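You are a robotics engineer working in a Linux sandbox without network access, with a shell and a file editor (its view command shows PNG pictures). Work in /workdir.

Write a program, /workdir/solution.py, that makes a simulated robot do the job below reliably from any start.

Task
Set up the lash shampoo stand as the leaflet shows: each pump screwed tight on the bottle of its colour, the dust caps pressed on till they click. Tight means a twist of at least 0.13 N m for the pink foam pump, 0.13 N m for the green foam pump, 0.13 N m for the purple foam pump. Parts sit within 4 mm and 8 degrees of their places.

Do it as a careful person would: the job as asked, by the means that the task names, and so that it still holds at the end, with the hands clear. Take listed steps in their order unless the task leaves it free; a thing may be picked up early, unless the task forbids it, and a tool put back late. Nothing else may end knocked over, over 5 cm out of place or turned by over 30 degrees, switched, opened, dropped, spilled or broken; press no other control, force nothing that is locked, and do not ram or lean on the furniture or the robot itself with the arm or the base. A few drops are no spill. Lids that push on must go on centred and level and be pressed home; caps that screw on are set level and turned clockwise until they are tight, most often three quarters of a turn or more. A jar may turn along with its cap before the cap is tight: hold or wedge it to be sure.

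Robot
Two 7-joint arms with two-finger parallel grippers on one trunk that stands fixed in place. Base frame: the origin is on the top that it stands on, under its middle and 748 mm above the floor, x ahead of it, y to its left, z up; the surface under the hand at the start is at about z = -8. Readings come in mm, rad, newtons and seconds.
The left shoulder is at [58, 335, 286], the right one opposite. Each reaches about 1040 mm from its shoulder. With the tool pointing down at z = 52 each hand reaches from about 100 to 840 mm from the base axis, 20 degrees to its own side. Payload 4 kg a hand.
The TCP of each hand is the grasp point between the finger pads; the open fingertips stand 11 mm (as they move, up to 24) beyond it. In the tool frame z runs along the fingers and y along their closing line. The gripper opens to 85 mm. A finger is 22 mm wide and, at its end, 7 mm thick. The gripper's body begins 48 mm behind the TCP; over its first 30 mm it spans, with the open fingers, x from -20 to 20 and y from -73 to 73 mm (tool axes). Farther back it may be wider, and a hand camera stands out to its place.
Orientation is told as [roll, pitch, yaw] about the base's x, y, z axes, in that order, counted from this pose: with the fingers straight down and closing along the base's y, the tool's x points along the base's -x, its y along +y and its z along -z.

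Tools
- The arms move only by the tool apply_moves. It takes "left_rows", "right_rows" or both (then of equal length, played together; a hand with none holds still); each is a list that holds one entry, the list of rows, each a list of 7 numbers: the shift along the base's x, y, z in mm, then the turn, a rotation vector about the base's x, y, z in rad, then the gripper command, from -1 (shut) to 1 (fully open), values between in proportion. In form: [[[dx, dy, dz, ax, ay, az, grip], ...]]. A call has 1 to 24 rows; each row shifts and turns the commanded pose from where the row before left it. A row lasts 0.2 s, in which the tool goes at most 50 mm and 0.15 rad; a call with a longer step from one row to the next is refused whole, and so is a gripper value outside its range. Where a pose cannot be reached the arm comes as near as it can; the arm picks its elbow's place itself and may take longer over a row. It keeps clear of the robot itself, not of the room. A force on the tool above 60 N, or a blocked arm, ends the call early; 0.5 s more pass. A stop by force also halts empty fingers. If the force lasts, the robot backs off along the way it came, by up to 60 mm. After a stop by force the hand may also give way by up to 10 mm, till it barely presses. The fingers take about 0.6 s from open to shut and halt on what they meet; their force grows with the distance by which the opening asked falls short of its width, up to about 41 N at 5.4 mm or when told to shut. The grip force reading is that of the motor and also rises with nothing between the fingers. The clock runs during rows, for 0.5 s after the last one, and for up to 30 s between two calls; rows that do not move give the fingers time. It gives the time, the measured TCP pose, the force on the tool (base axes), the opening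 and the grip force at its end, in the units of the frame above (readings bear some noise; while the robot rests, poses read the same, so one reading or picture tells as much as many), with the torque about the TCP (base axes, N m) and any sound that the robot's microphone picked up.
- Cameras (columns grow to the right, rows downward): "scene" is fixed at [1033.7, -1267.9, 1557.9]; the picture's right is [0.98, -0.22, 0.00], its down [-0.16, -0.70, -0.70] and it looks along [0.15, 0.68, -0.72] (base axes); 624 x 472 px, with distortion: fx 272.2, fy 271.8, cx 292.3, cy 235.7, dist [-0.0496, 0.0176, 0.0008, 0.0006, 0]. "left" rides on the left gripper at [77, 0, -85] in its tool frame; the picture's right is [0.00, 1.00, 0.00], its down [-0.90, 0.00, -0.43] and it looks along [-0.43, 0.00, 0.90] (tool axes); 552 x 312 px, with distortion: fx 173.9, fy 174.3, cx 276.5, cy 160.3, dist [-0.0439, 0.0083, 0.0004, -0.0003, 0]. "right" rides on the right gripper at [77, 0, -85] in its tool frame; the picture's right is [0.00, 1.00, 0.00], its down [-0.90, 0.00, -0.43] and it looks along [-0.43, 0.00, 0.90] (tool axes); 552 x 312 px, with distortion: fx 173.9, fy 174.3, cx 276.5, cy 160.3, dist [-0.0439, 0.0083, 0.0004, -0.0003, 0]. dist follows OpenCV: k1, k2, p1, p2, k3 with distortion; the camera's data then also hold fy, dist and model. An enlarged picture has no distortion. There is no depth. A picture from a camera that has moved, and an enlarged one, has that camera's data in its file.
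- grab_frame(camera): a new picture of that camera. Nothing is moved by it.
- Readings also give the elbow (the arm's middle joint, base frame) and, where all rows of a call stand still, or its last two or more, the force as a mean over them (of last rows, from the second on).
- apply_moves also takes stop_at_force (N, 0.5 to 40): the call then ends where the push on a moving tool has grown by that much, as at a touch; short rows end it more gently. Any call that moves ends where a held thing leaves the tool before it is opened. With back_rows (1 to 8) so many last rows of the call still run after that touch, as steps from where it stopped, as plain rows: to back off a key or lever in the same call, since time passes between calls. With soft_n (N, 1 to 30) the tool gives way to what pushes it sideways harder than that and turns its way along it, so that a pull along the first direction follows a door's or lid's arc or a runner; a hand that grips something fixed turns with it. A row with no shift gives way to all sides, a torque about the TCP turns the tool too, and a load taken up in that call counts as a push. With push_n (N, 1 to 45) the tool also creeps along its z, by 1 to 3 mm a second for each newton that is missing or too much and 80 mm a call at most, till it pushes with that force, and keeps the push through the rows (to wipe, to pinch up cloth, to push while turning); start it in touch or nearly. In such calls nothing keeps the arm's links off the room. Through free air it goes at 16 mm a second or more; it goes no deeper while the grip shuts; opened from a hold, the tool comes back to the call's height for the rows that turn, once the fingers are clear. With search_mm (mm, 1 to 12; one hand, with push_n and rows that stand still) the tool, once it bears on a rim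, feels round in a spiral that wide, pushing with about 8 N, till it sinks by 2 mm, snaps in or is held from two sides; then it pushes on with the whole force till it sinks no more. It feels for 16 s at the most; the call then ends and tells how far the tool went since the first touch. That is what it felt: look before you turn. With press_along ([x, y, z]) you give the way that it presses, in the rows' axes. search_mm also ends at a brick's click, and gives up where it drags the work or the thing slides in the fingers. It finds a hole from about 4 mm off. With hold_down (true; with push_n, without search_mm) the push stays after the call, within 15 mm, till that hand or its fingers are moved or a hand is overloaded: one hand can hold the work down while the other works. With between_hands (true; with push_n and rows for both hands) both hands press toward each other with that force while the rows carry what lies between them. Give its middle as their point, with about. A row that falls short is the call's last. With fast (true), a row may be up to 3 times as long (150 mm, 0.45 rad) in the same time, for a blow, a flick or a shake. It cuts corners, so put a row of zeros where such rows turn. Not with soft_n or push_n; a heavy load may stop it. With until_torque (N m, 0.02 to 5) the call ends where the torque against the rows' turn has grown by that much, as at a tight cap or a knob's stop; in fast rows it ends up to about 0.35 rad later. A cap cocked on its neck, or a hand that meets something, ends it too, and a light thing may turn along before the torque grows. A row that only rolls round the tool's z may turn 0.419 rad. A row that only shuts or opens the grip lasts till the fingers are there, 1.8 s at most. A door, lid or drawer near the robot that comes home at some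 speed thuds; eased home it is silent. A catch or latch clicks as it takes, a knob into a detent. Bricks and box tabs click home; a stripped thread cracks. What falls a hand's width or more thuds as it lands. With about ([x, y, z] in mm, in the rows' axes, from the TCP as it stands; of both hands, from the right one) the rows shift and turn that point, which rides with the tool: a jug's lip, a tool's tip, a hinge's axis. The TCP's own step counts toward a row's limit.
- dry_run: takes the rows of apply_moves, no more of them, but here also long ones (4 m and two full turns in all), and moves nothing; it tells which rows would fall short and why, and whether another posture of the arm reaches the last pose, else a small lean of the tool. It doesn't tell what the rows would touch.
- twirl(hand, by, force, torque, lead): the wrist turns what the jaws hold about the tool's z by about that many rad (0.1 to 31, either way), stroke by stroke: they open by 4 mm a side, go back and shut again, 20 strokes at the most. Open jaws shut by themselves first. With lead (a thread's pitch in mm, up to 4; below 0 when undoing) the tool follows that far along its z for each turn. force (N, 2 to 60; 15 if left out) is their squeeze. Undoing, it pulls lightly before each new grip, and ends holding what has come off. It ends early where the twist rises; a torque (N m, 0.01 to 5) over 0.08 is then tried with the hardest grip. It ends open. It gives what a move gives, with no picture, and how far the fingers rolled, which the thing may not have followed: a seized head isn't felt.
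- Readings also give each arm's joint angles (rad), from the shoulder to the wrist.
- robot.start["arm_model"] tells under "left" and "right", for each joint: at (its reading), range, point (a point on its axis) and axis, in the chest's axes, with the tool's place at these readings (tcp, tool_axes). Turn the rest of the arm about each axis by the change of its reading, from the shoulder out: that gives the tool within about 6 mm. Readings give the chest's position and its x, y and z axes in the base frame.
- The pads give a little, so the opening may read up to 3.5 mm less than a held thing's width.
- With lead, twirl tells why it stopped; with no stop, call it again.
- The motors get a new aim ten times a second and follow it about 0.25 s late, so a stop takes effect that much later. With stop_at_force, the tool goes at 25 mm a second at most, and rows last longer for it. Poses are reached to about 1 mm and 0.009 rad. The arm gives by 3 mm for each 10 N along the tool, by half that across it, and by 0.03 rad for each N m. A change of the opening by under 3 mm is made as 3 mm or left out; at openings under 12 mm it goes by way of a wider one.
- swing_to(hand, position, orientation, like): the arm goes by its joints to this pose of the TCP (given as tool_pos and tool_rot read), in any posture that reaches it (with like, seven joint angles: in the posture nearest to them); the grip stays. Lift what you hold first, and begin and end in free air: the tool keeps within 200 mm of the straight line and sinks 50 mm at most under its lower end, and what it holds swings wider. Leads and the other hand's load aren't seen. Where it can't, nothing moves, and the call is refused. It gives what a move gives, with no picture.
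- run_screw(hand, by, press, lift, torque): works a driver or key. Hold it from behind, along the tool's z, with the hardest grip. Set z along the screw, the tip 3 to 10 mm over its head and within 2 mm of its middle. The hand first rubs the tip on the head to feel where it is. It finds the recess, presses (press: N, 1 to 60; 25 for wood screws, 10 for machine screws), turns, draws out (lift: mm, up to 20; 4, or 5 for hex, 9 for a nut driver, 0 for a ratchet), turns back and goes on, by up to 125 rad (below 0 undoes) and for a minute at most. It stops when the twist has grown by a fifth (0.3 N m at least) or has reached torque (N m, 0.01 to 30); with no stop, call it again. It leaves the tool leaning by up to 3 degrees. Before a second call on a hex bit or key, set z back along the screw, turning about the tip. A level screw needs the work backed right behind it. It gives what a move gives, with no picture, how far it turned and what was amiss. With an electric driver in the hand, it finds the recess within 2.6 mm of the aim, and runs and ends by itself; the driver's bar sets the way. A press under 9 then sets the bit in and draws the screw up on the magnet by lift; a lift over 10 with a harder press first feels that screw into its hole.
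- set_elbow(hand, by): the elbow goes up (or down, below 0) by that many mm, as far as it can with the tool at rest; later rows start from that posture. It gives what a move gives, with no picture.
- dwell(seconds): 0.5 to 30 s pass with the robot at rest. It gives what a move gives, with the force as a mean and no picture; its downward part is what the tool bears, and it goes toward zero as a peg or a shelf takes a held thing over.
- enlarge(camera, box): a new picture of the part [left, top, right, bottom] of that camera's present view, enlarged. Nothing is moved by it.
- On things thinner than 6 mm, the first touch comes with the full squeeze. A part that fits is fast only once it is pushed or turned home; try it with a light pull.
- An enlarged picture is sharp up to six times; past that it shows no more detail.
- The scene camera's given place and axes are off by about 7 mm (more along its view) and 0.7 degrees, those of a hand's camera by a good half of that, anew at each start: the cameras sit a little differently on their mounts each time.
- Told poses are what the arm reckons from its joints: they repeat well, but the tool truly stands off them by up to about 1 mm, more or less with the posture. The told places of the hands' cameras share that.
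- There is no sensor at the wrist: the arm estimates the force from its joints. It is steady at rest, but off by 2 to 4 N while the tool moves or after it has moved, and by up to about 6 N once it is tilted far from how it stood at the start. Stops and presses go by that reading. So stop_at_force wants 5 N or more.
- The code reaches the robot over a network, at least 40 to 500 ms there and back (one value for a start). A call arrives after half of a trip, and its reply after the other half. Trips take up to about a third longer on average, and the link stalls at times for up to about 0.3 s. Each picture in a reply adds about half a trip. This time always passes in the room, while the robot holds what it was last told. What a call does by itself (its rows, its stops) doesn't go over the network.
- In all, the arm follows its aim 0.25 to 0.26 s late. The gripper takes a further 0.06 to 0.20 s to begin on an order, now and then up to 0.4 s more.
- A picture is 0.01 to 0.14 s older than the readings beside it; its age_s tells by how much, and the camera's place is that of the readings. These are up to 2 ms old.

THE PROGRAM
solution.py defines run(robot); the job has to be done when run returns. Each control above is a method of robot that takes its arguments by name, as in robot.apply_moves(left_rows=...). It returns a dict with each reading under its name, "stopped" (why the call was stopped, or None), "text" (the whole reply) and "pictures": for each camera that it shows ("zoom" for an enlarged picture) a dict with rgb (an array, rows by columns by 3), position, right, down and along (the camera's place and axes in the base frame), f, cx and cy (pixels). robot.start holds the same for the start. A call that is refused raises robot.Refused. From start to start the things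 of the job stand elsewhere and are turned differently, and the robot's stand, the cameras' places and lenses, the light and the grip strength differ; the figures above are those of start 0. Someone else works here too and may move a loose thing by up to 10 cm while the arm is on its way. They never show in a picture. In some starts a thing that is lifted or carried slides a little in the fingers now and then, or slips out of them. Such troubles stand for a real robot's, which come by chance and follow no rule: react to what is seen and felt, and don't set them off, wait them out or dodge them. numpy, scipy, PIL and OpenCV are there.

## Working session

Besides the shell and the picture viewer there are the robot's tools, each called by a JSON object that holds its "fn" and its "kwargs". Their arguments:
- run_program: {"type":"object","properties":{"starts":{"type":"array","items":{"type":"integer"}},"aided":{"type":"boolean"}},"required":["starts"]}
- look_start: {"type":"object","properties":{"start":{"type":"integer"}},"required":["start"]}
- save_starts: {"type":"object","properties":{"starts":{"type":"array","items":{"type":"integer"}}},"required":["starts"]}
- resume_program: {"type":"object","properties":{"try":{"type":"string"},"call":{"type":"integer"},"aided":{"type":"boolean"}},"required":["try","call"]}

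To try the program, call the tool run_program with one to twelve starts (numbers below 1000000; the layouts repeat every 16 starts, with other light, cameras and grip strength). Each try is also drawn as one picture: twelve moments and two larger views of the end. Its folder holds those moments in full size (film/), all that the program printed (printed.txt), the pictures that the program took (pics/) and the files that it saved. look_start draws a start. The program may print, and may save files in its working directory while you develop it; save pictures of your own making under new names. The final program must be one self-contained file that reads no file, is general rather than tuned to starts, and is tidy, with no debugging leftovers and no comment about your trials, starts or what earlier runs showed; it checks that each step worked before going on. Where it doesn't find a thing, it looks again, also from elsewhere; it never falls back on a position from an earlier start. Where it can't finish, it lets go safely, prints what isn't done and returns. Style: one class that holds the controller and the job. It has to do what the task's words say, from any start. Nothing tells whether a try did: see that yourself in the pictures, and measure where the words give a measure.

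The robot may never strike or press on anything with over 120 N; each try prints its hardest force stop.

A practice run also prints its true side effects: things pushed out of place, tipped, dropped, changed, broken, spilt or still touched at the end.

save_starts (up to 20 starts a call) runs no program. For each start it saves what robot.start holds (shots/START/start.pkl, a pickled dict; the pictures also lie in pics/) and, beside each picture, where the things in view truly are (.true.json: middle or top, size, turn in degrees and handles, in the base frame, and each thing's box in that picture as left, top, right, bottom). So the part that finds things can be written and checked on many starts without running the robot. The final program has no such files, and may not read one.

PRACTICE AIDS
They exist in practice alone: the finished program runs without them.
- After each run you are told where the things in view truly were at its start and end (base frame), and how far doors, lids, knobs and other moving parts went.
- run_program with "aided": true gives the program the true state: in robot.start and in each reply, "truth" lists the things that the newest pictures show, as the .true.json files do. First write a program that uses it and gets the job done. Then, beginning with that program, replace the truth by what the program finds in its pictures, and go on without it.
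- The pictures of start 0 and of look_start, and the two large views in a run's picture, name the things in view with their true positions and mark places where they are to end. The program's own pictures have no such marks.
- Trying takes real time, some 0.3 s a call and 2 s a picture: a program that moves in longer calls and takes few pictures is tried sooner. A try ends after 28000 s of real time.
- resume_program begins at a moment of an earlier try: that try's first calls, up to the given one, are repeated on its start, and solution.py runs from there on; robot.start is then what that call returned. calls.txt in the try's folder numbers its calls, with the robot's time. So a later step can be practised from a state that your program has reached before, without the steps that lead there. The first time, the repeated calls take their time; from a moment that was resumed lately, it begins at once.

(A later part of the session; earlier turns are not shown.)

```bash
cd /workdir && sed -n '1,16p;62,135p' runs/034_start72/log.txt | cut -c1-230; sed -n '256,280p' runs/034_start72/log.txt | cut -c1-230
```

```text
[0 0s cpu0] == get_bearings
[2 2s cpu0] survey_table
[57 66s cpu1]     posture off [0.19, 0.05, 0.08, 0.0, 0.05, 0.02, -0.12] [-2.8  0.4 -2.6  2.   0.2  1.5  2.8]
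[63 72s cpu1]     posture off [0.15, 0.04, 0.07, 0.0, 0.04, 0.02, -0.09] [-1.9  0.3 -2.5  2.   0.2  1.5  2.5]
[135 191s cpu19] search pink bottle 32 [(0.41, [305.0, -202.0, 54.0], 1.0)]
[135 191s cpu19] search green bottle 32 [(0.27, [142.0, -154.0, 54.0], 1.0), (0.04, [272.0, 140.0, 54.0], 1.0), (0.03, [637.0, 259.0, 53.0], 1.0), (0.0, [204.0, 140.0, 53.0], 1.0)]
[135 191s cpu20] search purple bottle 32 [(0.3, [289.0, -328.0, 54.0], 1.0), (0.06, [739.0, 169.0, 51.0], 1.0), (0.05, [315.0, 155.0, 53.0], 1.0), (0.02, [729.0, 119.0, 54.0], 1.0)]
[135 191s cpu25] search pink pump 32 [(0.09, [620.0, 301.0, 11.0], -0.1), (0.09, [984.0, -429.0, 16.0], -0.2), (0.08, [985.0, -431.0, 15.0], -0.1), (0.08, [620.0, 301.0, 12.0], -0.1)]
[135 191s cpu25] search green pump 32 [(0.46, [657.0, 262.0, 16.0], -0.0)]
[135 191s cpu30] search purple pump 32 [(0.32, [776.0, 155.0, 20.0], -0.3), (0.31, [776.0, 155.0, 20.0], -0.3), (0.25, [307.0, 208.0, 15.0], 0.3), (0.15, [223.0, 125.0, 14.0], -0.1)]
[135 191s cpu30] search brush 32 [(0.47, [222.0, -139.0, 57.0], 1.0), (0.36, [172.0, -201.0, 57.0], 1.0), (0.12, [307.0, 181.0, 50.0], 1.0), (0.08, [87.0, -215.0, 52.0], 1.0)]
[135 191s cpu31] search cap 32 [(0.4, [622.0, 24.0, 12.0], 1.0), (0.33, [736.0, 170.0, 17.0], 1.0), (0.27, [624.0, 125.0, 17.0], 1.0), (0.09, [454.0, 691.0, 13.0], 1.0)]
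[135 191s cpu31] locate pink pump
[144 230s cpu35]  search pink pump 4 [(0.1, [320.0, -171.0, 25.0], -0.4), (0.1, [319.0, -185.0, 21.0], -0.1), (0.08, [617.0, 302.0, 21.0], -0.3), (0.08, [761.0, -85.0, 10.0], 0.1)]
[144 230s cpu50]  search pink pump 4 [(0.2, [618.0, 301.0, 33.0], 0.5), (0.14, [330.0, -149.0, 30.0], -0.9), (0.12, [617.0, 309.0, 46.0], 0.0), (0.1, [359.0, -105.0, 54.0], -0.0)]
[148 264s cpu51]  recognise pink pump 4.0 [146, 148] True 0.24 col 1.00 [615.5 302.1  36.4] moved [-2.7  0.8  3. ] err [-6.7  2.8 16. ] tilt 68/90 yaw -40.0
[262 471s cpu59]  stand moved 0.2 score 0.53 err [-0.  -0.5 -0.5] tilt 0/0 yaw 105.0
[262 471s cpu59] insert left
[266 478s cpu59]     ! ['stopped in row 6 (left hand): F'] [423.0, 16.1, 66.9] [-0.1, 0.5, 2.2]
[267 479s cpu59]     ! ['stopped in row 2 (left hand): F'] [423.2, 16.2, 66.9] [1.1, 0.4, 0.4]
[267 479s cpu59] let_go left
[270 483s cpu59] locate green bottle
[275 489s cpu59]  recognise green bottle 4.0 [273, 275] True 0.49 col 1.00 [422.7  16.7  55.8] moved [ 0.  -0.1  0.1] err [ 0.7 -0.3 -0.7] tilt 0/0 yaw 19.0
[275 489s cpu59] == install pink pump
[275 489s cpu59] locate pink pump
[280 500s cpu60]  recognise pink pump 4.0 [277, 280] False 0.19 col 1.00 [619.5 305.5  33.1] moved [ 4.   3.4 -3.3] err [-3.2  6.1 13.8] tilt 74/90 yaw -40.0
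[292 527s cpu62]  search pink pump 4 [(0.13, [293.0, 782.0, 13.0], -0.3), (0.11, [304.0, 777.0, 14.0], -0.5), (0.1, [333.0, 679.0, 18.0], 0.1), (0.1, [400.0, 715.0, 14.0], -0.4)]
[292 527s cpu72]  search pink pump 4 [(0.16, [479.0, 79.0, 113.0], 0.5), (0.13, [618.0, 304.0, 32.0], 0.5), (0.13, [333.0, 659.0, 26.0], -0.4), (0.12, [438.0, 549.0, 104.0], 0.3)]
[296 545s cpu72]  recognise pink pump 4.0 [294, 296] False 0.07 col 0.30 [478.4  86.2 116.6] moved [-0.5  7.2  3.6] err [-137.1 -213.9   95.2] tilt 62/90 yaw -40.0
[304 564s cpu72]  recognise pink pump 4.0 [302, 304] False 0.04 col 1.00 [293.5 783.8  11.6] moved [ 0.6  2.1 -1.9] err [-333.8  491.1   -0.2] tilt 112/90 yaw -40.0
[310 580s cpu73]  recognise pink pump 4.0 [308, 310] False 0.16 col 1.00 [615.6 304.   33.7] moved [-2.5  0.5  1.5] err [-5.3  4.5 12.6] tilt 63/90 yaw -40.0
[310 580s cpu73]  survey_table
[363 644s cpu73]      posture off [0.19, 0.04, 0.08, -0.0, 0.05, 0.02, -0.12] [-2.8  0.4 -2.6  2.   0.2  1.5  2.8]
[369 650s cpu73]      posture off [0.15, 0.03, 0.07, -0.0, 0.04, 0.02, -0.09] [-1.9  0.3 -2.5  2.   0.2  1.5  2.5]
[410 683s cpu78]  search pink pump 32 [(0.13, [988.0, -428.0, 21.0], -0.2), (0.12, [620.0, 301.0, 11.0], -0.1), (0.09, [985.0, -425.0, 18.0], -0.1), (0.07, [621.0, 300.0, 12.0], -0.1)]
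[410 683s cpu95]  search pink pump 32 [(0.17, [249.0, 156.0, 39.0], 0.1), (0.17, [248.0, 143.0, 30.0], 0.5), (0.13, [617.0, 305.0, 33.0], 0.3), (0.12, [259.0, 142.0, 56.0], -0.6)]
[418 728s cpu95]  recognise pink pump 4.0 [416, 418] False 0.00 col 1.00 [248.5 156.4  39.2] moved [0. 0. 0.] err [-375.8 -124.8   22.2] tilt 85/90 yaw -40.0
[422 733s cpu96]  recognise pink pump 4.0 [420, 422] False 0.00 col 1.00 [249.9 142.5  28.7] moved [ 1.6 -0.2 -1.3] err [-362.4 -156.     6.5] tilt 57/90 yaw -40.0
[426 747s cpu96]  recognise pink pump 4.0 [424, 426] True 0.26 col 1.00 [617.6 301.6  32.3] moved [ 0.5 -3.9 -0.7] err [-5.4  2.2 13.3] tilt 75/90 yaw -40.0
[426 747s cpu96]  recognise cap 2.0 [424, 426] True 0.27 col 1.00 [735.5 171.3  18. ] moved [-0.   0.4  0.6] err [-0.5  0.3 -0.4] tilt 0/0 yaw -17.0
[426 747s cpu97] nudge pink pump
[429 755s cpu99]  jaws 1.0 0.0 57.4
[432 761s cpu99]  back_off
[433 763s cpu99] locate pink pump
[439 775s cpu99]  recognise pink pump 4.0 [436, 439] False 0.16 col 1.00 [607.3 290.8  30.3] moved [-2.6  2.7 -1.9] err [-15.   -8.8  10.7] tilt 72/90 yaw -40.0
[450 800s cpu102]  search pink pump 4 [(0.14, [417.0, -140.0, 22.0], 0.2), (0.13, [442.0, -38.0, 44.0], -1.0), (0.13, [395.0, -214.0, 15.0], -0.2), (0.12, [419.0, -151.0, 13.0], -0.4)]
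[450 800s cpu114]  search pink pump 4 [(0.17, [622.0, 308.0, 32.0], 0.2), (0.15, [429.0, -87.0, 61.0], -0.7), (0.14, [451.0, 5.0, 94.0], -0.1), (0.14, [402.0, -168.0, 36.0], -0.7)]
[455 826s cpu114]  recognise pink pump 4.0 [452, 455] False 0.19 col 1.00 [624.8 309.5  32.8] moved [2.7 1.8 0.4] err [ 1.4 10.3 14.3] tilt 78/90 yaw -40.0
[460 836s cpu115]  recognise pink pump 4.0 [458, 460] False 0.04 col 1.00 [423.8 -80.   58. ] moved [-4.8  6.9 -2.8] err [-194.  -362.6   50.7] tilt 140/90 yaw -40.0
[464 842s cpu115]  recognise pink pump 4.0 [462, 464] False 0.03 col 0.30 [ 415.4 -137.    22.5] moved [-2.   3.1  0.4] err [-196.9 -416.7    5. ] tilt 82/90 yaw -40.0
[464 842s cpu115]  survey_table
[517 907s cpu116]      posture off [0.19, 0.05, 0.08, 0.0, 0.05, 0.02, -0.12] [-2.8  0.4 -2.6  2.   0.2  1.5  2.8]
[523 913s cpu116]      posture off [0.14, 0.04, 0.06, 0.0, 0.04, 0.01, -0.09] [-1.9  0.3 -2.5  2.   0.2  1.5  2.5]
[564 946s cpu121]  search pink pump 32 [(0.09, [986.0, -415.0, 11.0], 0.0), (0.06, [633.0, 321.0, 19.0], -0.4), (0.06, [983.0, -424.0, 21.0], -0.3), (0.05, [921.0, -370.0, 75.0], 1.0)]
[564 946s cpu141]  search pink pump 32 [(0.19, [251.0, 159.0, 40.0], 0.0), (0.15, [246.0, 135.0, 60.0], 0.8), (0.14, [260.0, 138.0, 58.0], -0.7), (0.14, [977.0, -412.0, 29.0], -0.8)]
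[572 994s cpu141]  recognise pink pump 4.0 [570, 572] False 0.17 col 1.00 [251.5 157.2  40.1] moved [ 1.  -1.7 -0.2] err [-372.7 -123.9   22.9] tilt 84/90 yaw -40.0
[576 1001s cpu141]  recognise pink pump 4.0 [574, 576] False 0.00 col 1.00 [246.2 134.7  59.9] moved [0. 0. 0.] err [-367.1 -160.3   34.2] tilt 32/90 yaw -40.0
[580 1008s cpu141]  recognise pink pump 4.0 [578, 580] False 0.11 col 1.00 [257.4 139.5  58.6] moved [-2.8  1.4  1.1] err [-356.9 -156.9   51.8] tilt 143/90 yaw -40.0
Setback: the pink pump is nowhere to be seen.
[580 1008s cpu141] back_off
[581 1010s cpu141] == install pink pump
[581 1010s cpu141] locate pink pump
[592 1033s cpu145]  search pink pump 4 [(0.34, [623.0, 299.0, 17.0], -0.1), (0.14, [419.0, -153.0, 13.0], -0.4), (0.13, [430.0, -135.0, 11.0], -0.1), (0.11, [389.0, -222.0, 14.0], -0.4)]
[597 1047s cpu145]  recognise pink pump 4.0 [594, 597] True 0.45 col 1.00 [624.9 298.6  15.2] moved [ 1.5 -0.  -1.8] err [ 0.6 -0.2 -0.8] tilt 90/90 yaw -40.0
[597 1047s cpu146] nudge pink pump
[601 1060s cpu150]  jaws 1.0 0.0 57.0
[604 1068s cpu150]  back_off
[605 1069s cpu150] locate pink pump
[612 1085s cpu150]  recognise pink pump 4.0 [610, 612] False 0.09 col 1.00 [628.4 266.3  20. ] moved [ 8.  -8.1  3.9] err [-18.4 -12.    4.9] tilt 94/90 yaw 163.0
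[621 1103s cpu152]  search pink pump 4 [(0.39, [643.0, 280.0, 16.0], -0.0), (0.15, [392.0, -109.0, 21.0], -0.4), (0.15, [402.0, -118.0, 16.0], 0.1), (0.09, [413.0, -101.0, 39.0], -1.0)]
[625 1111s cpu152]  recognise pink pump 4.0 [623, 625] True 0.52 col 1.00 [642.5 280.8  15.6] moved [-0.5  0.3 -0.4] err [ 0.2 -0.2 -0.3] tilt 90/90 yaw 163.0
[625 1111s cpu152]  recognise green pump 2.0 [623, 625] False 0.07 col 1.00 [654.5 259.   15.3] moved [-2.9 -3.  -1.1] err [-27.6  -0.5  -0.2] tilt 93/90 yaw -3.0
[625 1111s cpu152] locate green pump
[629 1117s cpu153]  recognise green pump 4.0 [627, 629] False 0.04 col 1.00 [659.8 264.1  21. ] moved [2.3 2.1 4.6] err [-20.9   4.7   6.2] tilt 96/90 yaw -3.0
[639 1137s cpu154]  search green pump 4 [(0.46, [683.0, 260.0, 16.0], -0.0)]
[643 1144s cpu154]  recognise green pump 4.0 [641, 643] True 0.49 col 1.00 [682.9 260.   15.8] moved [-0.4  0.3 -0.7] err [ 0.2  0.5 -0.2] tilt 90/90 yaw -3.0
[643 1144s cpu154]  recognise cap 2.0 [641, 643] True 0.31 col 1.00 [623.7 125.3  17.7] moved [-0.3  0.8  0.9] err [-0.3  0.3 -0.7] tilt 0/0 yaw 61.0
[643 1144s cpu155] grasp right st15 sl126 side1 d21 c12.1 [ -0. -50.  85.]
[651 1162s cpu155] confirm 0.43 moved [-0.5 -0.6 -0.3] err [-0.3 -0.8 -0.6] tilt 90/90 yaw 163.0
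[657 1170s cpu155] jaws -5.5 4.7 67.9
[661 1175s cpu155] hold slid 0.7 scores 0.28 0.28 w 4.7 err [-0.8 -0.1 -1.2] tilt 90/90 yaw 164.0
[661 1175s cpu155] set_down right
[667 1191s cpu158]  hold slid 0.5 scores 0.30 0.31 w 4.7 err [ 0.7 -1.1 -0.7] tilt 90/90 yaw -174.0
[669 1196s cpu158]     ! ['stopped in row 4 (right hand): F'] [530.9, 69.5, 24.2] [-0.5, 0.4, 1.4]
[670 1197s cpu158]  let_go right
[671 1198s cpu158]   jaws 14.5 14.8 0.1
[673 1201s cpu158] locate pink pump
[678 1209s cpu158]  recognise pink pump 4.0 [676, 678] True 0.45 col 1.00 [554.7   6.8   9.2] moved [-2.  -1.3 -0.2] err [ 0.4 -1.6 -0.9] tilt 90/90 yaw 22.0
[678 1209s cpu158]  recognise cap 2.0 [676, 678] True 0.27 col 1.00 [621.7  23.2  11.7] moved [-0.3 -0.4 -0.2] err [-0.3 -0.8 -0.7] tilt 0/0 yaw 139.0
[678 1209s cpu159] grasp right st77 sl35 side-1 d16 c4.9 [ 0.  0. 85.]
[1194 2069s cpu181]   recognise purple pump 4.0 [1192, 1194] True 0.32 col 1.00 [404.5  83.8  80.8] moved [-0.8  1.6  0.3] err [ 0.5 -0.2  0.3] tilt 0/0 yaw -73.0
[1194 2069s cpu182] == install cap
[1194 2069s cpu182] locate cap
[1198 2076s cpu182]  recognise cap 4.0 [1196, 1198] True 0.31 col 1.00 [623.   24.9  11. ] moved [ 1.3  1.7 -0.8] err [ 1.4  1.1 -1.4] tilt 7/0 yaw 139.0
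[1198 2076s cpu183] grasp left st21 sl0 side1 d10 c2.9 [-2.4 -1.5 44.9]
[1202 2087s cpu183] confirm 0.14 moved [-1.  -0.4  0.4] err [ 0.4  0.7 -1. ] tilt 7/0 yaw 139.0
Setback: the cap is no longer where it was.
[1202 2087s cpu183] back_off
[1203 2089s cpu184] == install cap
[1203 2089s cpu184] locate cap
[1208 2097s cpu184]  recognise cap 4.0 [1206, 1208] True 0.34 col 1.00 [623.9 125.2  16.5] moved [ 0.1 -0.2 -1.2] err [-0.1  0.2 -1.9] tilt 0/0 yaw 61.0
[1208 2097s cpu185] grasp left st21 sl0 side1 d10 c3.0 [ 0.  0. 45.]
[1212 2108s cpu185] confirm 0.23 moved [-0.3 -0.2 -0.2] err [-0.4 -0.  -2.1] tilt 0/0 yaw 61.0
[1218 2116s cpu185] jaws 30.5 34.1 20.9
[1220 2118s cpu185] hold slid 1.5 scores 0.11 0.15 w 34.1 err [ 1.2  0.8 -1.6] tilt 0/0 yaw 61.0
[1220 2118s cpu185] carry left
[1224 2122s cpu185]  hold slid 1.4 scores 0.26 0.28 w 34.1 err [ 0.1  0.1 -0.5] tilt 1/0 yaw 16.0
[1225 2122s cpu185]  stand moved 0.7 score 0.40 err [-0.3 -0.9 -0.5] tilt 0/0 yaw 104.0
[1225 2122s cpu185] insert left
[1229 2129s cpu185]     ! ['stopped in row 7 (left hand): F'] [439.7, -48.7, 128.7] [1.4, -0.2, 1.4]
[1230 2131s cpu185]     ! ['stopped in row 2 (left hand): F'] [440.3, -49.1, 128.7] [0.6, -0.7, 0.2]
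[1230 2131s cpu185] let_go left
[1233 2135s cpu185] locate cap
[1238 2142s cpu185]  recognise cap 4.0 [1236, 1238] True 0.26 col 1.00 [439.  -48.5 120. ] moved [-0.9  0.6  1.5] err [0.  0.5 0.6] tilt 0/0 yaw 16.0
[1238 2142s cpu185] press_home cap
```

```bash
cd /workdir && sed -n '1,14p;62,140p' runs/034_start65/log.txt | cut -c1-230
```

```text
[0 0s cpu0] == get_bearings
[2 2s cpu0] survey_table
[57 52s cpu1]     posture off [0.19, 0.05, 0.08, -0.0, 0.05, 0.02, -0.12] [-2.8  0.4 -2.6  2.   0.2  1.5  2.8]
[63 56s cpu1]     posture off [0.15, 0.04, 0.07, 0.0, 0.04, 0.01, -0.1] [-1.9  0.3 -2.5  2.   0.2  1.5  2.5]
[136 156s cpu18] search pink bottle 32 [(0.46, [154.0, -198.0, 55.0], 1.0)]
[136 156s cpu19] search green bottle 32 [(0.38, [265.0, -315.0, 55.0], 1.0), (0.06, [250.0, 101.0, 57.0], 1.0), (0.03, [651.0, 284.0, 58.0], 1.0), (0.02, [646.0, 197.0, 52.0], 1.0)]
[136 156s cpu19] search purple bottle 32 [(0.34, [377.0, -269.0, 56.0], 1.0), (0.07, [285.0, 106.0, 55.0], 1.0), (0.04, [593.0, 141.0, 52.0], 1.0), (0.02, [597.0, 100.0, 55.0], 1.0)]
[136 156s cpu24] search pink pump 32 [(0.31, [791.0, 301.0, 13.0], -0.0), (0.29, [791.0, 301.0, 13.0], -0.0), (0.1, [237.0, 102.0, 20.0], -0.2), (0.07, [220.0, 79.0, 74.0], 1.0)]
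[136 156s cpu27] search green pump 32 [(0.18, [244.0, 134.0, 17.0], 0.2), (0.07, [664.0, 268.0, 17.0], -0.4), (0.06, [253.0, 120.0, 19.0], -0.2), (0.06, [657.0, 271.0, 16.0], -0.1)]
[136 156s cpu31] search purple pump 32 [(0.35, [611.0, 116.0, 20.0], -0.0), (0.33, [611.0, 116.0, 20.0], -0.0), (0.14, [289.0, 145.0, 18.0], -0.4), (0.07, [285.0, 162.0, 20.0], 0.2)]
[136 156s cpu31] search brush 32 [(0.44, [282.0, -134.0, 59.0], 1.0), (0.38, [221.0, -185.0, 59.0], 1.0), (0.12, [274.0, 127.0, 61.0], 1.0), (0.07, [129.0, -191.0, 53.0], 1.0)]
[136 156s cpu32] search cap 32 [(0.28, [816.0, 165.0, 20.0], 1.0), (0.26, [720.0, 99.0, 20.0], 1.0), (0.2, [297.0, 130.0, 13.0], 1.0), (0.18, [674.0, 140.0, 19.0], 1.0)]
[136 156s cpu33] locate green pump
[142 194s cpu33]  recognise green pump 4.0 [138, 142] False 0.00 col 0.30 [244.  131.6  18. ] moved [-0.3 -2.3  0.5] err [-408.9 -134.7  -12.8] tilt 71/106 yaw -84.0
[255 382s cpu54] let_go left
[258 386s cpu54] locate pink bottle
[263 391s cpu54]  recognise pink bottle 4.0 [261, 263] True 0.42 col 1.00 [443.  -86.6  58.1] moved [-0.5  0.3 -0.2] err [-1.   0.4 -1.4] tilt 0/0 yaw 154.0
[263 391s cpu54] == install green bottle
[263 391s cpu54] locate green bottle
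[269 404s cpu54]  recognise green bottle 4.0 [267, 269] True 0.46 col 1.00 [ 264.8 -315.6   55.9] moved [-0.1 -0.2  0.3] err [-0.2  0.4 -1.6] tilt 0/0 yaw 75.0
[269 404s cpu55] grasp left st62 sl12 side1 d6 c0.8 [ 0.  0. 45.]
[278 424s cpu55] confirm 0.45 moved [-0.7  0.5 -0. ] err [-0.9  0.8 -1.6] tilt 0/0 yaw 75.0
[284 431s cpu55] jaws 30.0 40.1 64.0
[286 432s cpu55] hold slid 0.9 scores 0.28 0.30 w 40.1 err [-1.5 -0.2 -1.7] tilt 1/0 yaw 75.0
[286 432s cpu55] carry left
[291 439s cpu55]  hold slid 1.0 scores 0.28 0.28 w 40.1 err [-1.8  0.1 -0.9] tilt 0/1 yaw 70.0
[292 439s cpu55]  stand moved 0.3 score 0.45 err [-0.8  0.6 -0.7] tilt 0/0 yaw 59.0
[292 439s cpu55] insert left
[296 444s cpu55]     ! ['stopped in row 7 (left hand): F'] [479.2, -27.3, 68.8] [-1.0, 0.9, 0.9]
[297 445s cpu55]     ! ['stopped in row 2 (left hand): F'] [479.4, -27.5, 68.8] [-0.2, 0.5, 1.5]
[297 445s cpu55] let_go left
[300 448s cpu55] locate green bottle
[305 454s cpu56]  recognise green bottle 4.0 [303, 305] True 0.40 col 1.00 [478.4 -28.7  58.7] moved [ 0.7  0.2 -0.9] err [-0.6  0.3 -0.8] tilt 0/0 yaw 70.0
[305 454s cpu56] == install green pump
[305 454s cpu56] locate green pump
[314 476s cpu58]  search green pump 4 [(0.12, [242.0, 98.0, 21.0], -0.1), (0.1, [209.0, 99.0, 21.0], 0.2), (0.08, [265.0, 107.0, 15.0], 0.2), (0.08, [205.0, 114.0, 21.0], -0.2)]
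[314 476s cpu66]  search green pump 4 [(0.19, [240.0, 100.0, 49.0], -0.0), (0.16, [153.0, 23.0, 48.0], 0.1), (0.14, [242.0, 107.0, 62.0], -0.7), (0.13, [210.0, 107.0, 25.0], -0.4)]
[318 492s cpu67]  recognise green pump 4.0 [316, 318] False 0.18 col 1.00 [239.  102.9  46.7] moved [-1.3  3.2 -1.8] err [-429.7 -162.6   19.6] tilt 90/106 yaw -84.0
[320 494s cpu67]     REFUSED swing_to [ 34.6   5.8 263. ] [ 1.5  0.4 -0.9  1.8  0.7  1.6  2.6] it found no way there; nothing moved
[320 494s cpu67]     no way left [205.7  28.7 263.6] [ 34.6   5.8 203. ]
[324 501s cpu67]  recognise green pump 4.0 [322, 324] False 0.00 col 0.89 [148.1  25.5  47.5] moved [-4.4  2.4 -0.8] err [-520.  -240.7   19.9] tilt 87/106 yaw -84.0
[328 506s cpu67]  recognise green pump 4.0 [326, 328] False 0.09 col 1.00 [242.8 108.1  60.9] moved [ 1.3  1.3 -1.2] err [-423.8 -154.1   42.3] tilt 137/106 yaw -84.0
[328 506s cpu67]  survey_table
[381 562s cpu68]      posture off [0.19, 0.04, 0.09, -0.0, 0.05, 0.02, -0.12] [-2.8  0.4 -2.6  2.   0.2  1.5  2.8]
[387 566s cpu68]      posture off [0.15, 0.04, 0.06, -0.0, 0.04, 0.01, -0.1] [-1.9  0.3 -2.5  2.   0.2  1.5  2.5]
[428 591s cpu72]  search green pump 32 [(0.11, [146.0, 26.0, 17.0], -0.0), (0.09, [662.0, 279.0, 21.0], -0.3), (0.09, [249.0, 119.0, 38.0], -1.0), (0.09, [251.0, 123.0, 16.0], 0.2)]
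[428 591s cpu90]  search green pump 32 [(0.27, [239.0, 120.0, 57.0], -0.6), (0.2, [246.0, 132.0, 47.0], -0.2), (0.15, [248.0, 129.0, 34.0], -0.8), (0.14, [236.0, 109.0, 62.0], 0.9)]
[438 636s cpu90]  recognise green pump 4.0 [435, 438] False 0.05 col 0.49 [234.2 121.3  58.3] moved [-5.2  1.2  1. ] err [-431.7 -131.7   39.8] tilt 138/106 yaw -84.0
[443 645s cpu90]  recognise green pump 4.0 [441, 443] False 0.00 col 1.00 [242.1 132.5  47.5] moved [-4.   0.3  0.3] err [-420.8 -114.6   22.7] tilt 101/106 yaw -84.0
[447 649s cpu90]  recognise green pump 4.0 [445, 447] False 0.00 col 1.00 [247.9 129.1  34.3] moved [0. 0. 0.] err [-406.9 -125.8   17.1] tilt 148/106 yaw -84.0
Setback: the green pump is nowhere to be seen.
[447 649s cpu90] back_off
[448 651s cpu91] == install green pump
[448 651s cpu91] locate green pump
[457 668s cpu92]  search green pump 4 [(0.04, [253.0, 102.0, 39.0], -1.0), (0.03, [259.0, 103.0, 79.0], 1.0), (0.0, [166.0, 370.0, 17.0], 0.0), (0.0, [350.0, 366.0, 17.0], 0.0)]
[457 668s cpu100]  search green pump 4 [(0.23, [249.0, 99.0, 34.0], 0.4), (0.16, [263.0, 107.0, 23.0], -0.5), (0.15, [246.0, 112.0, 64.0], -0.8), (0.14, [253.0, 114.0, 69.0], 0.9)]
[461 683s cpu100]  recognise green pump 4.0 [459, 461] False 0.05 col 1.00 [246.1 102.7  35.2] moved [-2.8  3.7  0.9] err [-420.8 -164.     5. ] tilt 74/106 yaw -84.0
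[465 690s cpu100]  recognise green pump 4.0 [463, 465] False 0.00 col 0.63 [260.  107.8  22. ] moved [-2.9  0.8 -0.7] err [-407.4 -156.4    1.3] tilt 123/106 yaw -84.0
[469 696s cpu100]  recognise green pump 4.0 [467, 469] False 0.14 col 1.00 [247.7 117.4  58.2] moved [ 1.8  5.1 -5.4] err [-421.1 -140.5   38.5] tilt 130/106 yaw -84.0
[469 696s cpu100]  survey_table
[524 750s cpu101]      posture off [0.19, 0.04, 0.09, -0.0, 0.05, 0.02, -0.11] [-2.8  0.4 -2.6  2.   0.2  1.5  2.8]
[530 755s cpu101]      posture off [0.15, 0.04, 0.08, -0.0, 0.04, 0.02, -0.09] [-1.9  0.3 -2.5  2.   0.2  1.5  2.5]
[571 780s cpu105]  search green pump 32 [(0.22, [667.0, 267.0, 20.0], -0.3), (0.06, [250.0, 96.0, 71.0], 1.0), (0.05, [669.0, 290.0, 13.0], -0.0), (0.05, [249.0, 129.0, 18.0], 0.0)]
[571 780s cpu122]  search green pump 32 [(0.24, [239.0, 120.0, 57.0], -0.6), (0.14, [245.0, 132.0, 46.0], -0.2), (0.13, [260.0, 124.0, 24.0], -0.6), (0.12, [245.0, 133.0, 37.0], 0.5)]
[581 823s cpu122]  recognise green pump 4.0 [578, 581] False 0.04 col 0.30 [228.  121.6  56.5] moved [-11.1   1.3  -0.3] err [-439.4 -130.8   36.3] tilt 126/106 yaw -84.0
[586 832s cpu123]  recognise green pump 4.0 [584, 586] True 0.44 col 1.00 [665.7 266.9  23.4] moved [-1.2 -0.2  3.4] err [-0.3 -0.4 -0.3] tilt 107/106 yaw -84.0
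[586 832s cpu124] nudge green pump
[592 849s cpu126]  jaws 1.0 0.0 61.3
[594 854s cpu126]     ! ['stopped in row 3 (left hand): F'] [640.6, 299.6, 29.0] [-2.1, -0.5, -0.1]
[595 855s cpu126]  back_off
[596 856s cpu126] locate green pump
[605 874s cpu127]  recognise green pump 4.0 [603, 605] False 0.04 col 0.30 [668.  273.6  29.6] moved [-2.8 10.   5.7] err [-49.6  24.9   6.4] tilt 109/106 yaw 170.0
[614 891s cpu129]  search green pump 4 [(0.34, [710.0, 253.0, 22.0], -0.3), (0.32, [710.0, 253.0, 22.0], -0.3), (0.31, [710.0, 253.0, 21.0], -0.2), (0.24, [711.0, 254.0, 18.0], -0.2)]
[618 899s cpu130]  recognise green pump 4.0 [616, 618] True 0.40 col 1.00 [710.5 251.8  23. ] moved [ 0.2 -1.   1.1] err [-0.8  0.8 -0.7] tilt 106/106 yaw 170.0
[618 899s cpu130]  recognise pink pump 2.0 [616, 618] True 0.39 col 1.00 [791.5 301.4  12.3] moved [-0.8 -1.   0.5] err [-1.2  0.3 -0.9] tilt 89/90 yaw 122.0
[618 899s cpu131] grasp left st38 sl138 side-1 d16 c6.0 [ -0. -50.  85.]
[622 904s cpu131] confirm 0.31 moved [ 0.6 -0.   0. ] err [-0.2  0.7 -0.7] tilt 106/106 yaw 170.0
[628 911s cpu131] jaws -5.5 4.8 73.2
[632 915s cpu131] hold slid 1.9 scores 0.08 0.17 w 4.8 err [-0.6 -1.  -0.3] tilt 106/106 yaw 170.0
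[632 915s cpu131] set_down left
[637 921s cpu132]  hold slid 1.0 scores 0.13 0.14 w 4.8 err [-0.4  1.  -0.4] tilt 90/90 yaw 158.0
[639 925s cpu132]     ! ['stopped in row 4 (left hand): F'] [460.5, 152.3, 24.4] [0.8, -0.2, 1.3]
[640 926s cpu132]     ! ['stopped in row 1 (left hand): F'] [460.0, 152.3, 24.5] [-0.4, 0.1, 0.6]
[640 926s cpu132]  let_go left
[641 927s cpu132]   jaws 14.5 14.9 0.2
[643 930s cpu132] locate green pump
[648 937s cpu133]  recognise green pump 4.0 [646, 648] True 0.39 col 1.00 [474.9 190.9  13.1] moved [-1.5 -1.2 -0.2] err [-1.3  0.2  0.7] tilt 88/88 yaw 160.0
[648 937s cpu133] grasp left st77 sl35 side-1 d16 c4.9 [ 0.  0. 85.]
[654 951s cpu133] confirm 0.37 moved [ 0.3 -0.  -0. ] err [-1.1  0.2  0.7] tilt 88/88 yaw 160.0
[660 957s cpu133] jaws 27.0 36.7 63.3
[664 961s cpu134] hold slid 2.6 scores 0.21 0.21 w 36.7 err [-0.1  0.6 -1.3] tilt 88/88 yaw 160.0
[664 961s cpu134] carry left
[670 969s cpu134]  hold slid 1.0 scores 0.29 0.29 w 36.7 err [-0.3  0.3 -0.7] tilt 1/1 yaw 175.0
```

```bash
cd /workdir && cat tmp/lg.py tmp/sv.py tmp/ed.py tmp/world.py; python3 tmp/sv.py 034_start72 146 148 424 426 594 597
```

```text
exec(open('/workdir/tmp/data.py').read())
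class Log:
    def __init__(s,run):
        s.ev=[]; f=open(f'/workdir/runs/{run}/log.pkl','rb'); s.field=None; s.raw={}; s.cache={}
        while True:
            try: e=pickle.load(f)
            except (EOFError,pickle.UnpicklingError): break
            if e[0]=='view': s.raw[e[2]['id']]=e[2]
            elif e[0]=='field': s.field=e[2]['field']; s.field.distance=s.field.distance.astype(np.float32)
            else: s.ev.append(e)
    def event(s,n,tag=None,k=0):
        E=[e for e in s.ev if (tag is None or e[0]==tag)]; m=min(E,key=lambda e:abs(e[1]-n))[1]
        return [e for e in E if e[1]==m][k][2]
    def job(s,n,tag=None,k=0):
        j=LashStandJob.__new__(LashStandJob); j.field=s.field; j.arm_model=ARM; vars(j).update(pickle.loads(pickle.dumps(s.event(n,tag,k)['state']))); return j
    def view(s,i):
        if i not in s.cache:
            d=dict(s.raw[i]); v=Record(**d); v.rgb=cv2.imdecode(d['jpg'],1); j=s.job(i); j.held={h:None for h in HANDS}; j.prepare(v); v.load=d['load']; s.cache[i]=v
        return s.cache[i]
    def show(s,i,z=1,tag=None):
        v=s.view(i); j=s.job(i,tag); im=cv2.resize(bgr(v),None,fx=z,fy=z,interpolation=cv2.INTER_CUBIC)
        for p in j.parts:
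            if p.foot is not None: draw(j,v,p.kind,j.part_pose(p),[p],im,z)
        h=j.held[v.hand]
        if h: draw(j,v,h.part.kind,v.tool@h.in_hand,['load'],im,z)
        cv2.putText(im,str(i),(3,14),0,.5,(0,0,255),1); return im
def plan_view(j,z=3):
    H=(j.field.distance<0).sum(2).T*8.
    im=cv2.applyColorMap(np.uint8(np.clip(H*.85,0,255)),cv2.COLORMAP_TURBO); im[H==0]=0; im=cv2.resize(im,None,fx=z,fy=z,interpolation=0)
    px=lambda q:((q[...,:2]-j.field.origin[:2]+4)/8*z).astype(np.int32)
    for pose,half in j.boxes([]):
        q=transform(pose,np.array([(-1,-1,1),(1,-1,1),(1,1,1),(-1,1,1)])*half); cv2.polylines(im,[px(q)],True,(255,255,255),1)
    for p in j.parts:
        if p.foot is not None:
            for s in placed(j.part_pose(p),part_spheres(p.kind)): cv2.circle(im,tuple(int(v) for v in px(s)),int(s[3]/8*z),dict(pink=(180,120,255),green=(0,255,0),purple=(255,0,160)).get(p.colour,(200,200,200)),-1)
    return im
exec(open('/workdir/tmp/lg.py').read())
ims=[]
for a in sys.argv[1:]:
    if 'start' in a: L=Log(a)
    elif a[0]=='r': ims.append(bgr(L.view(int(a[1:]))))
    else: ims.append(L.show(int(a)))
mont(ims,'/workdir/tmp/m.png',3 if len(ims)!=4 else 2,1)
def sub(f,a,b,n=1):
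    s=open('/workdir/src/'+f).read(); assert s.count(a)>=1,(f,a); assert n==0 or s.count(a)==1,('many',f,a); open('/workdir/src/'+f,'w').write(s.replace(a,b))
def func(f,name,new):
    """replace a method or function by name"""
    import re
    s=open('/workdir/src/'+f).read()
    m=re.search(r'^( *)(@[\w.]+\n *)?def '+name+r'\(',s,re.M); assert m,name
    ind=m.group(1); body=s.index('\n',m.end())
    e=re.search(r'\n\n+(?= {0,%d}[^ \n])|\n*\Z'%len(ind),s[body:])
    open('/workdir/src/'+f,'w').write(s[:m.start()]+new.strip('\n')+s[body+e.start():] if new else s[:m.start()]+s[body+e.end():])
exec(open('/workdir/tmp/lg.py').read())
def world(i):
    T={}
    for d in glob.glob('/workdir/shots/*'):
        if os.path.basename(d).isdigit() and int(os.path.basename(d))%16==i%16:
            s=pickle.load(open(d+'/start.pkl','rb'))
            for f in glob.glob(d+'/**/*.true.json',recursive=True):
                e=json.load(open(f)); e=e if isinstance(e,list) else e.get('things',e)
                for t in e: T[t['name']]=t
    j=LashStandJob(Record(start=s)); j.table,j.fixed,P=j.true_world(list(T.values()))
    if 'bottle tray' not in j.fixed: j.fixed['bottle tray']=j.fixed['sockets']=j.fixed['pump tray']@make_pose([-600,0,0],np.eye(3))
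    for p in j.parts:
        for q in P:
            if (q.kind,q.colour)==(p.kind,p.colour) and p.colour: p.foot,p.axis=q.foot,q.axis
    for p,xy in zip([p for p in j.parts if p.kind=='brush'],SOCKETS): p.foot=transform(j.fixed['sockets'],[(*xy,6)])[0]
    j.pockets=dict(zip(COLOURS,POCKETS)); return j
```

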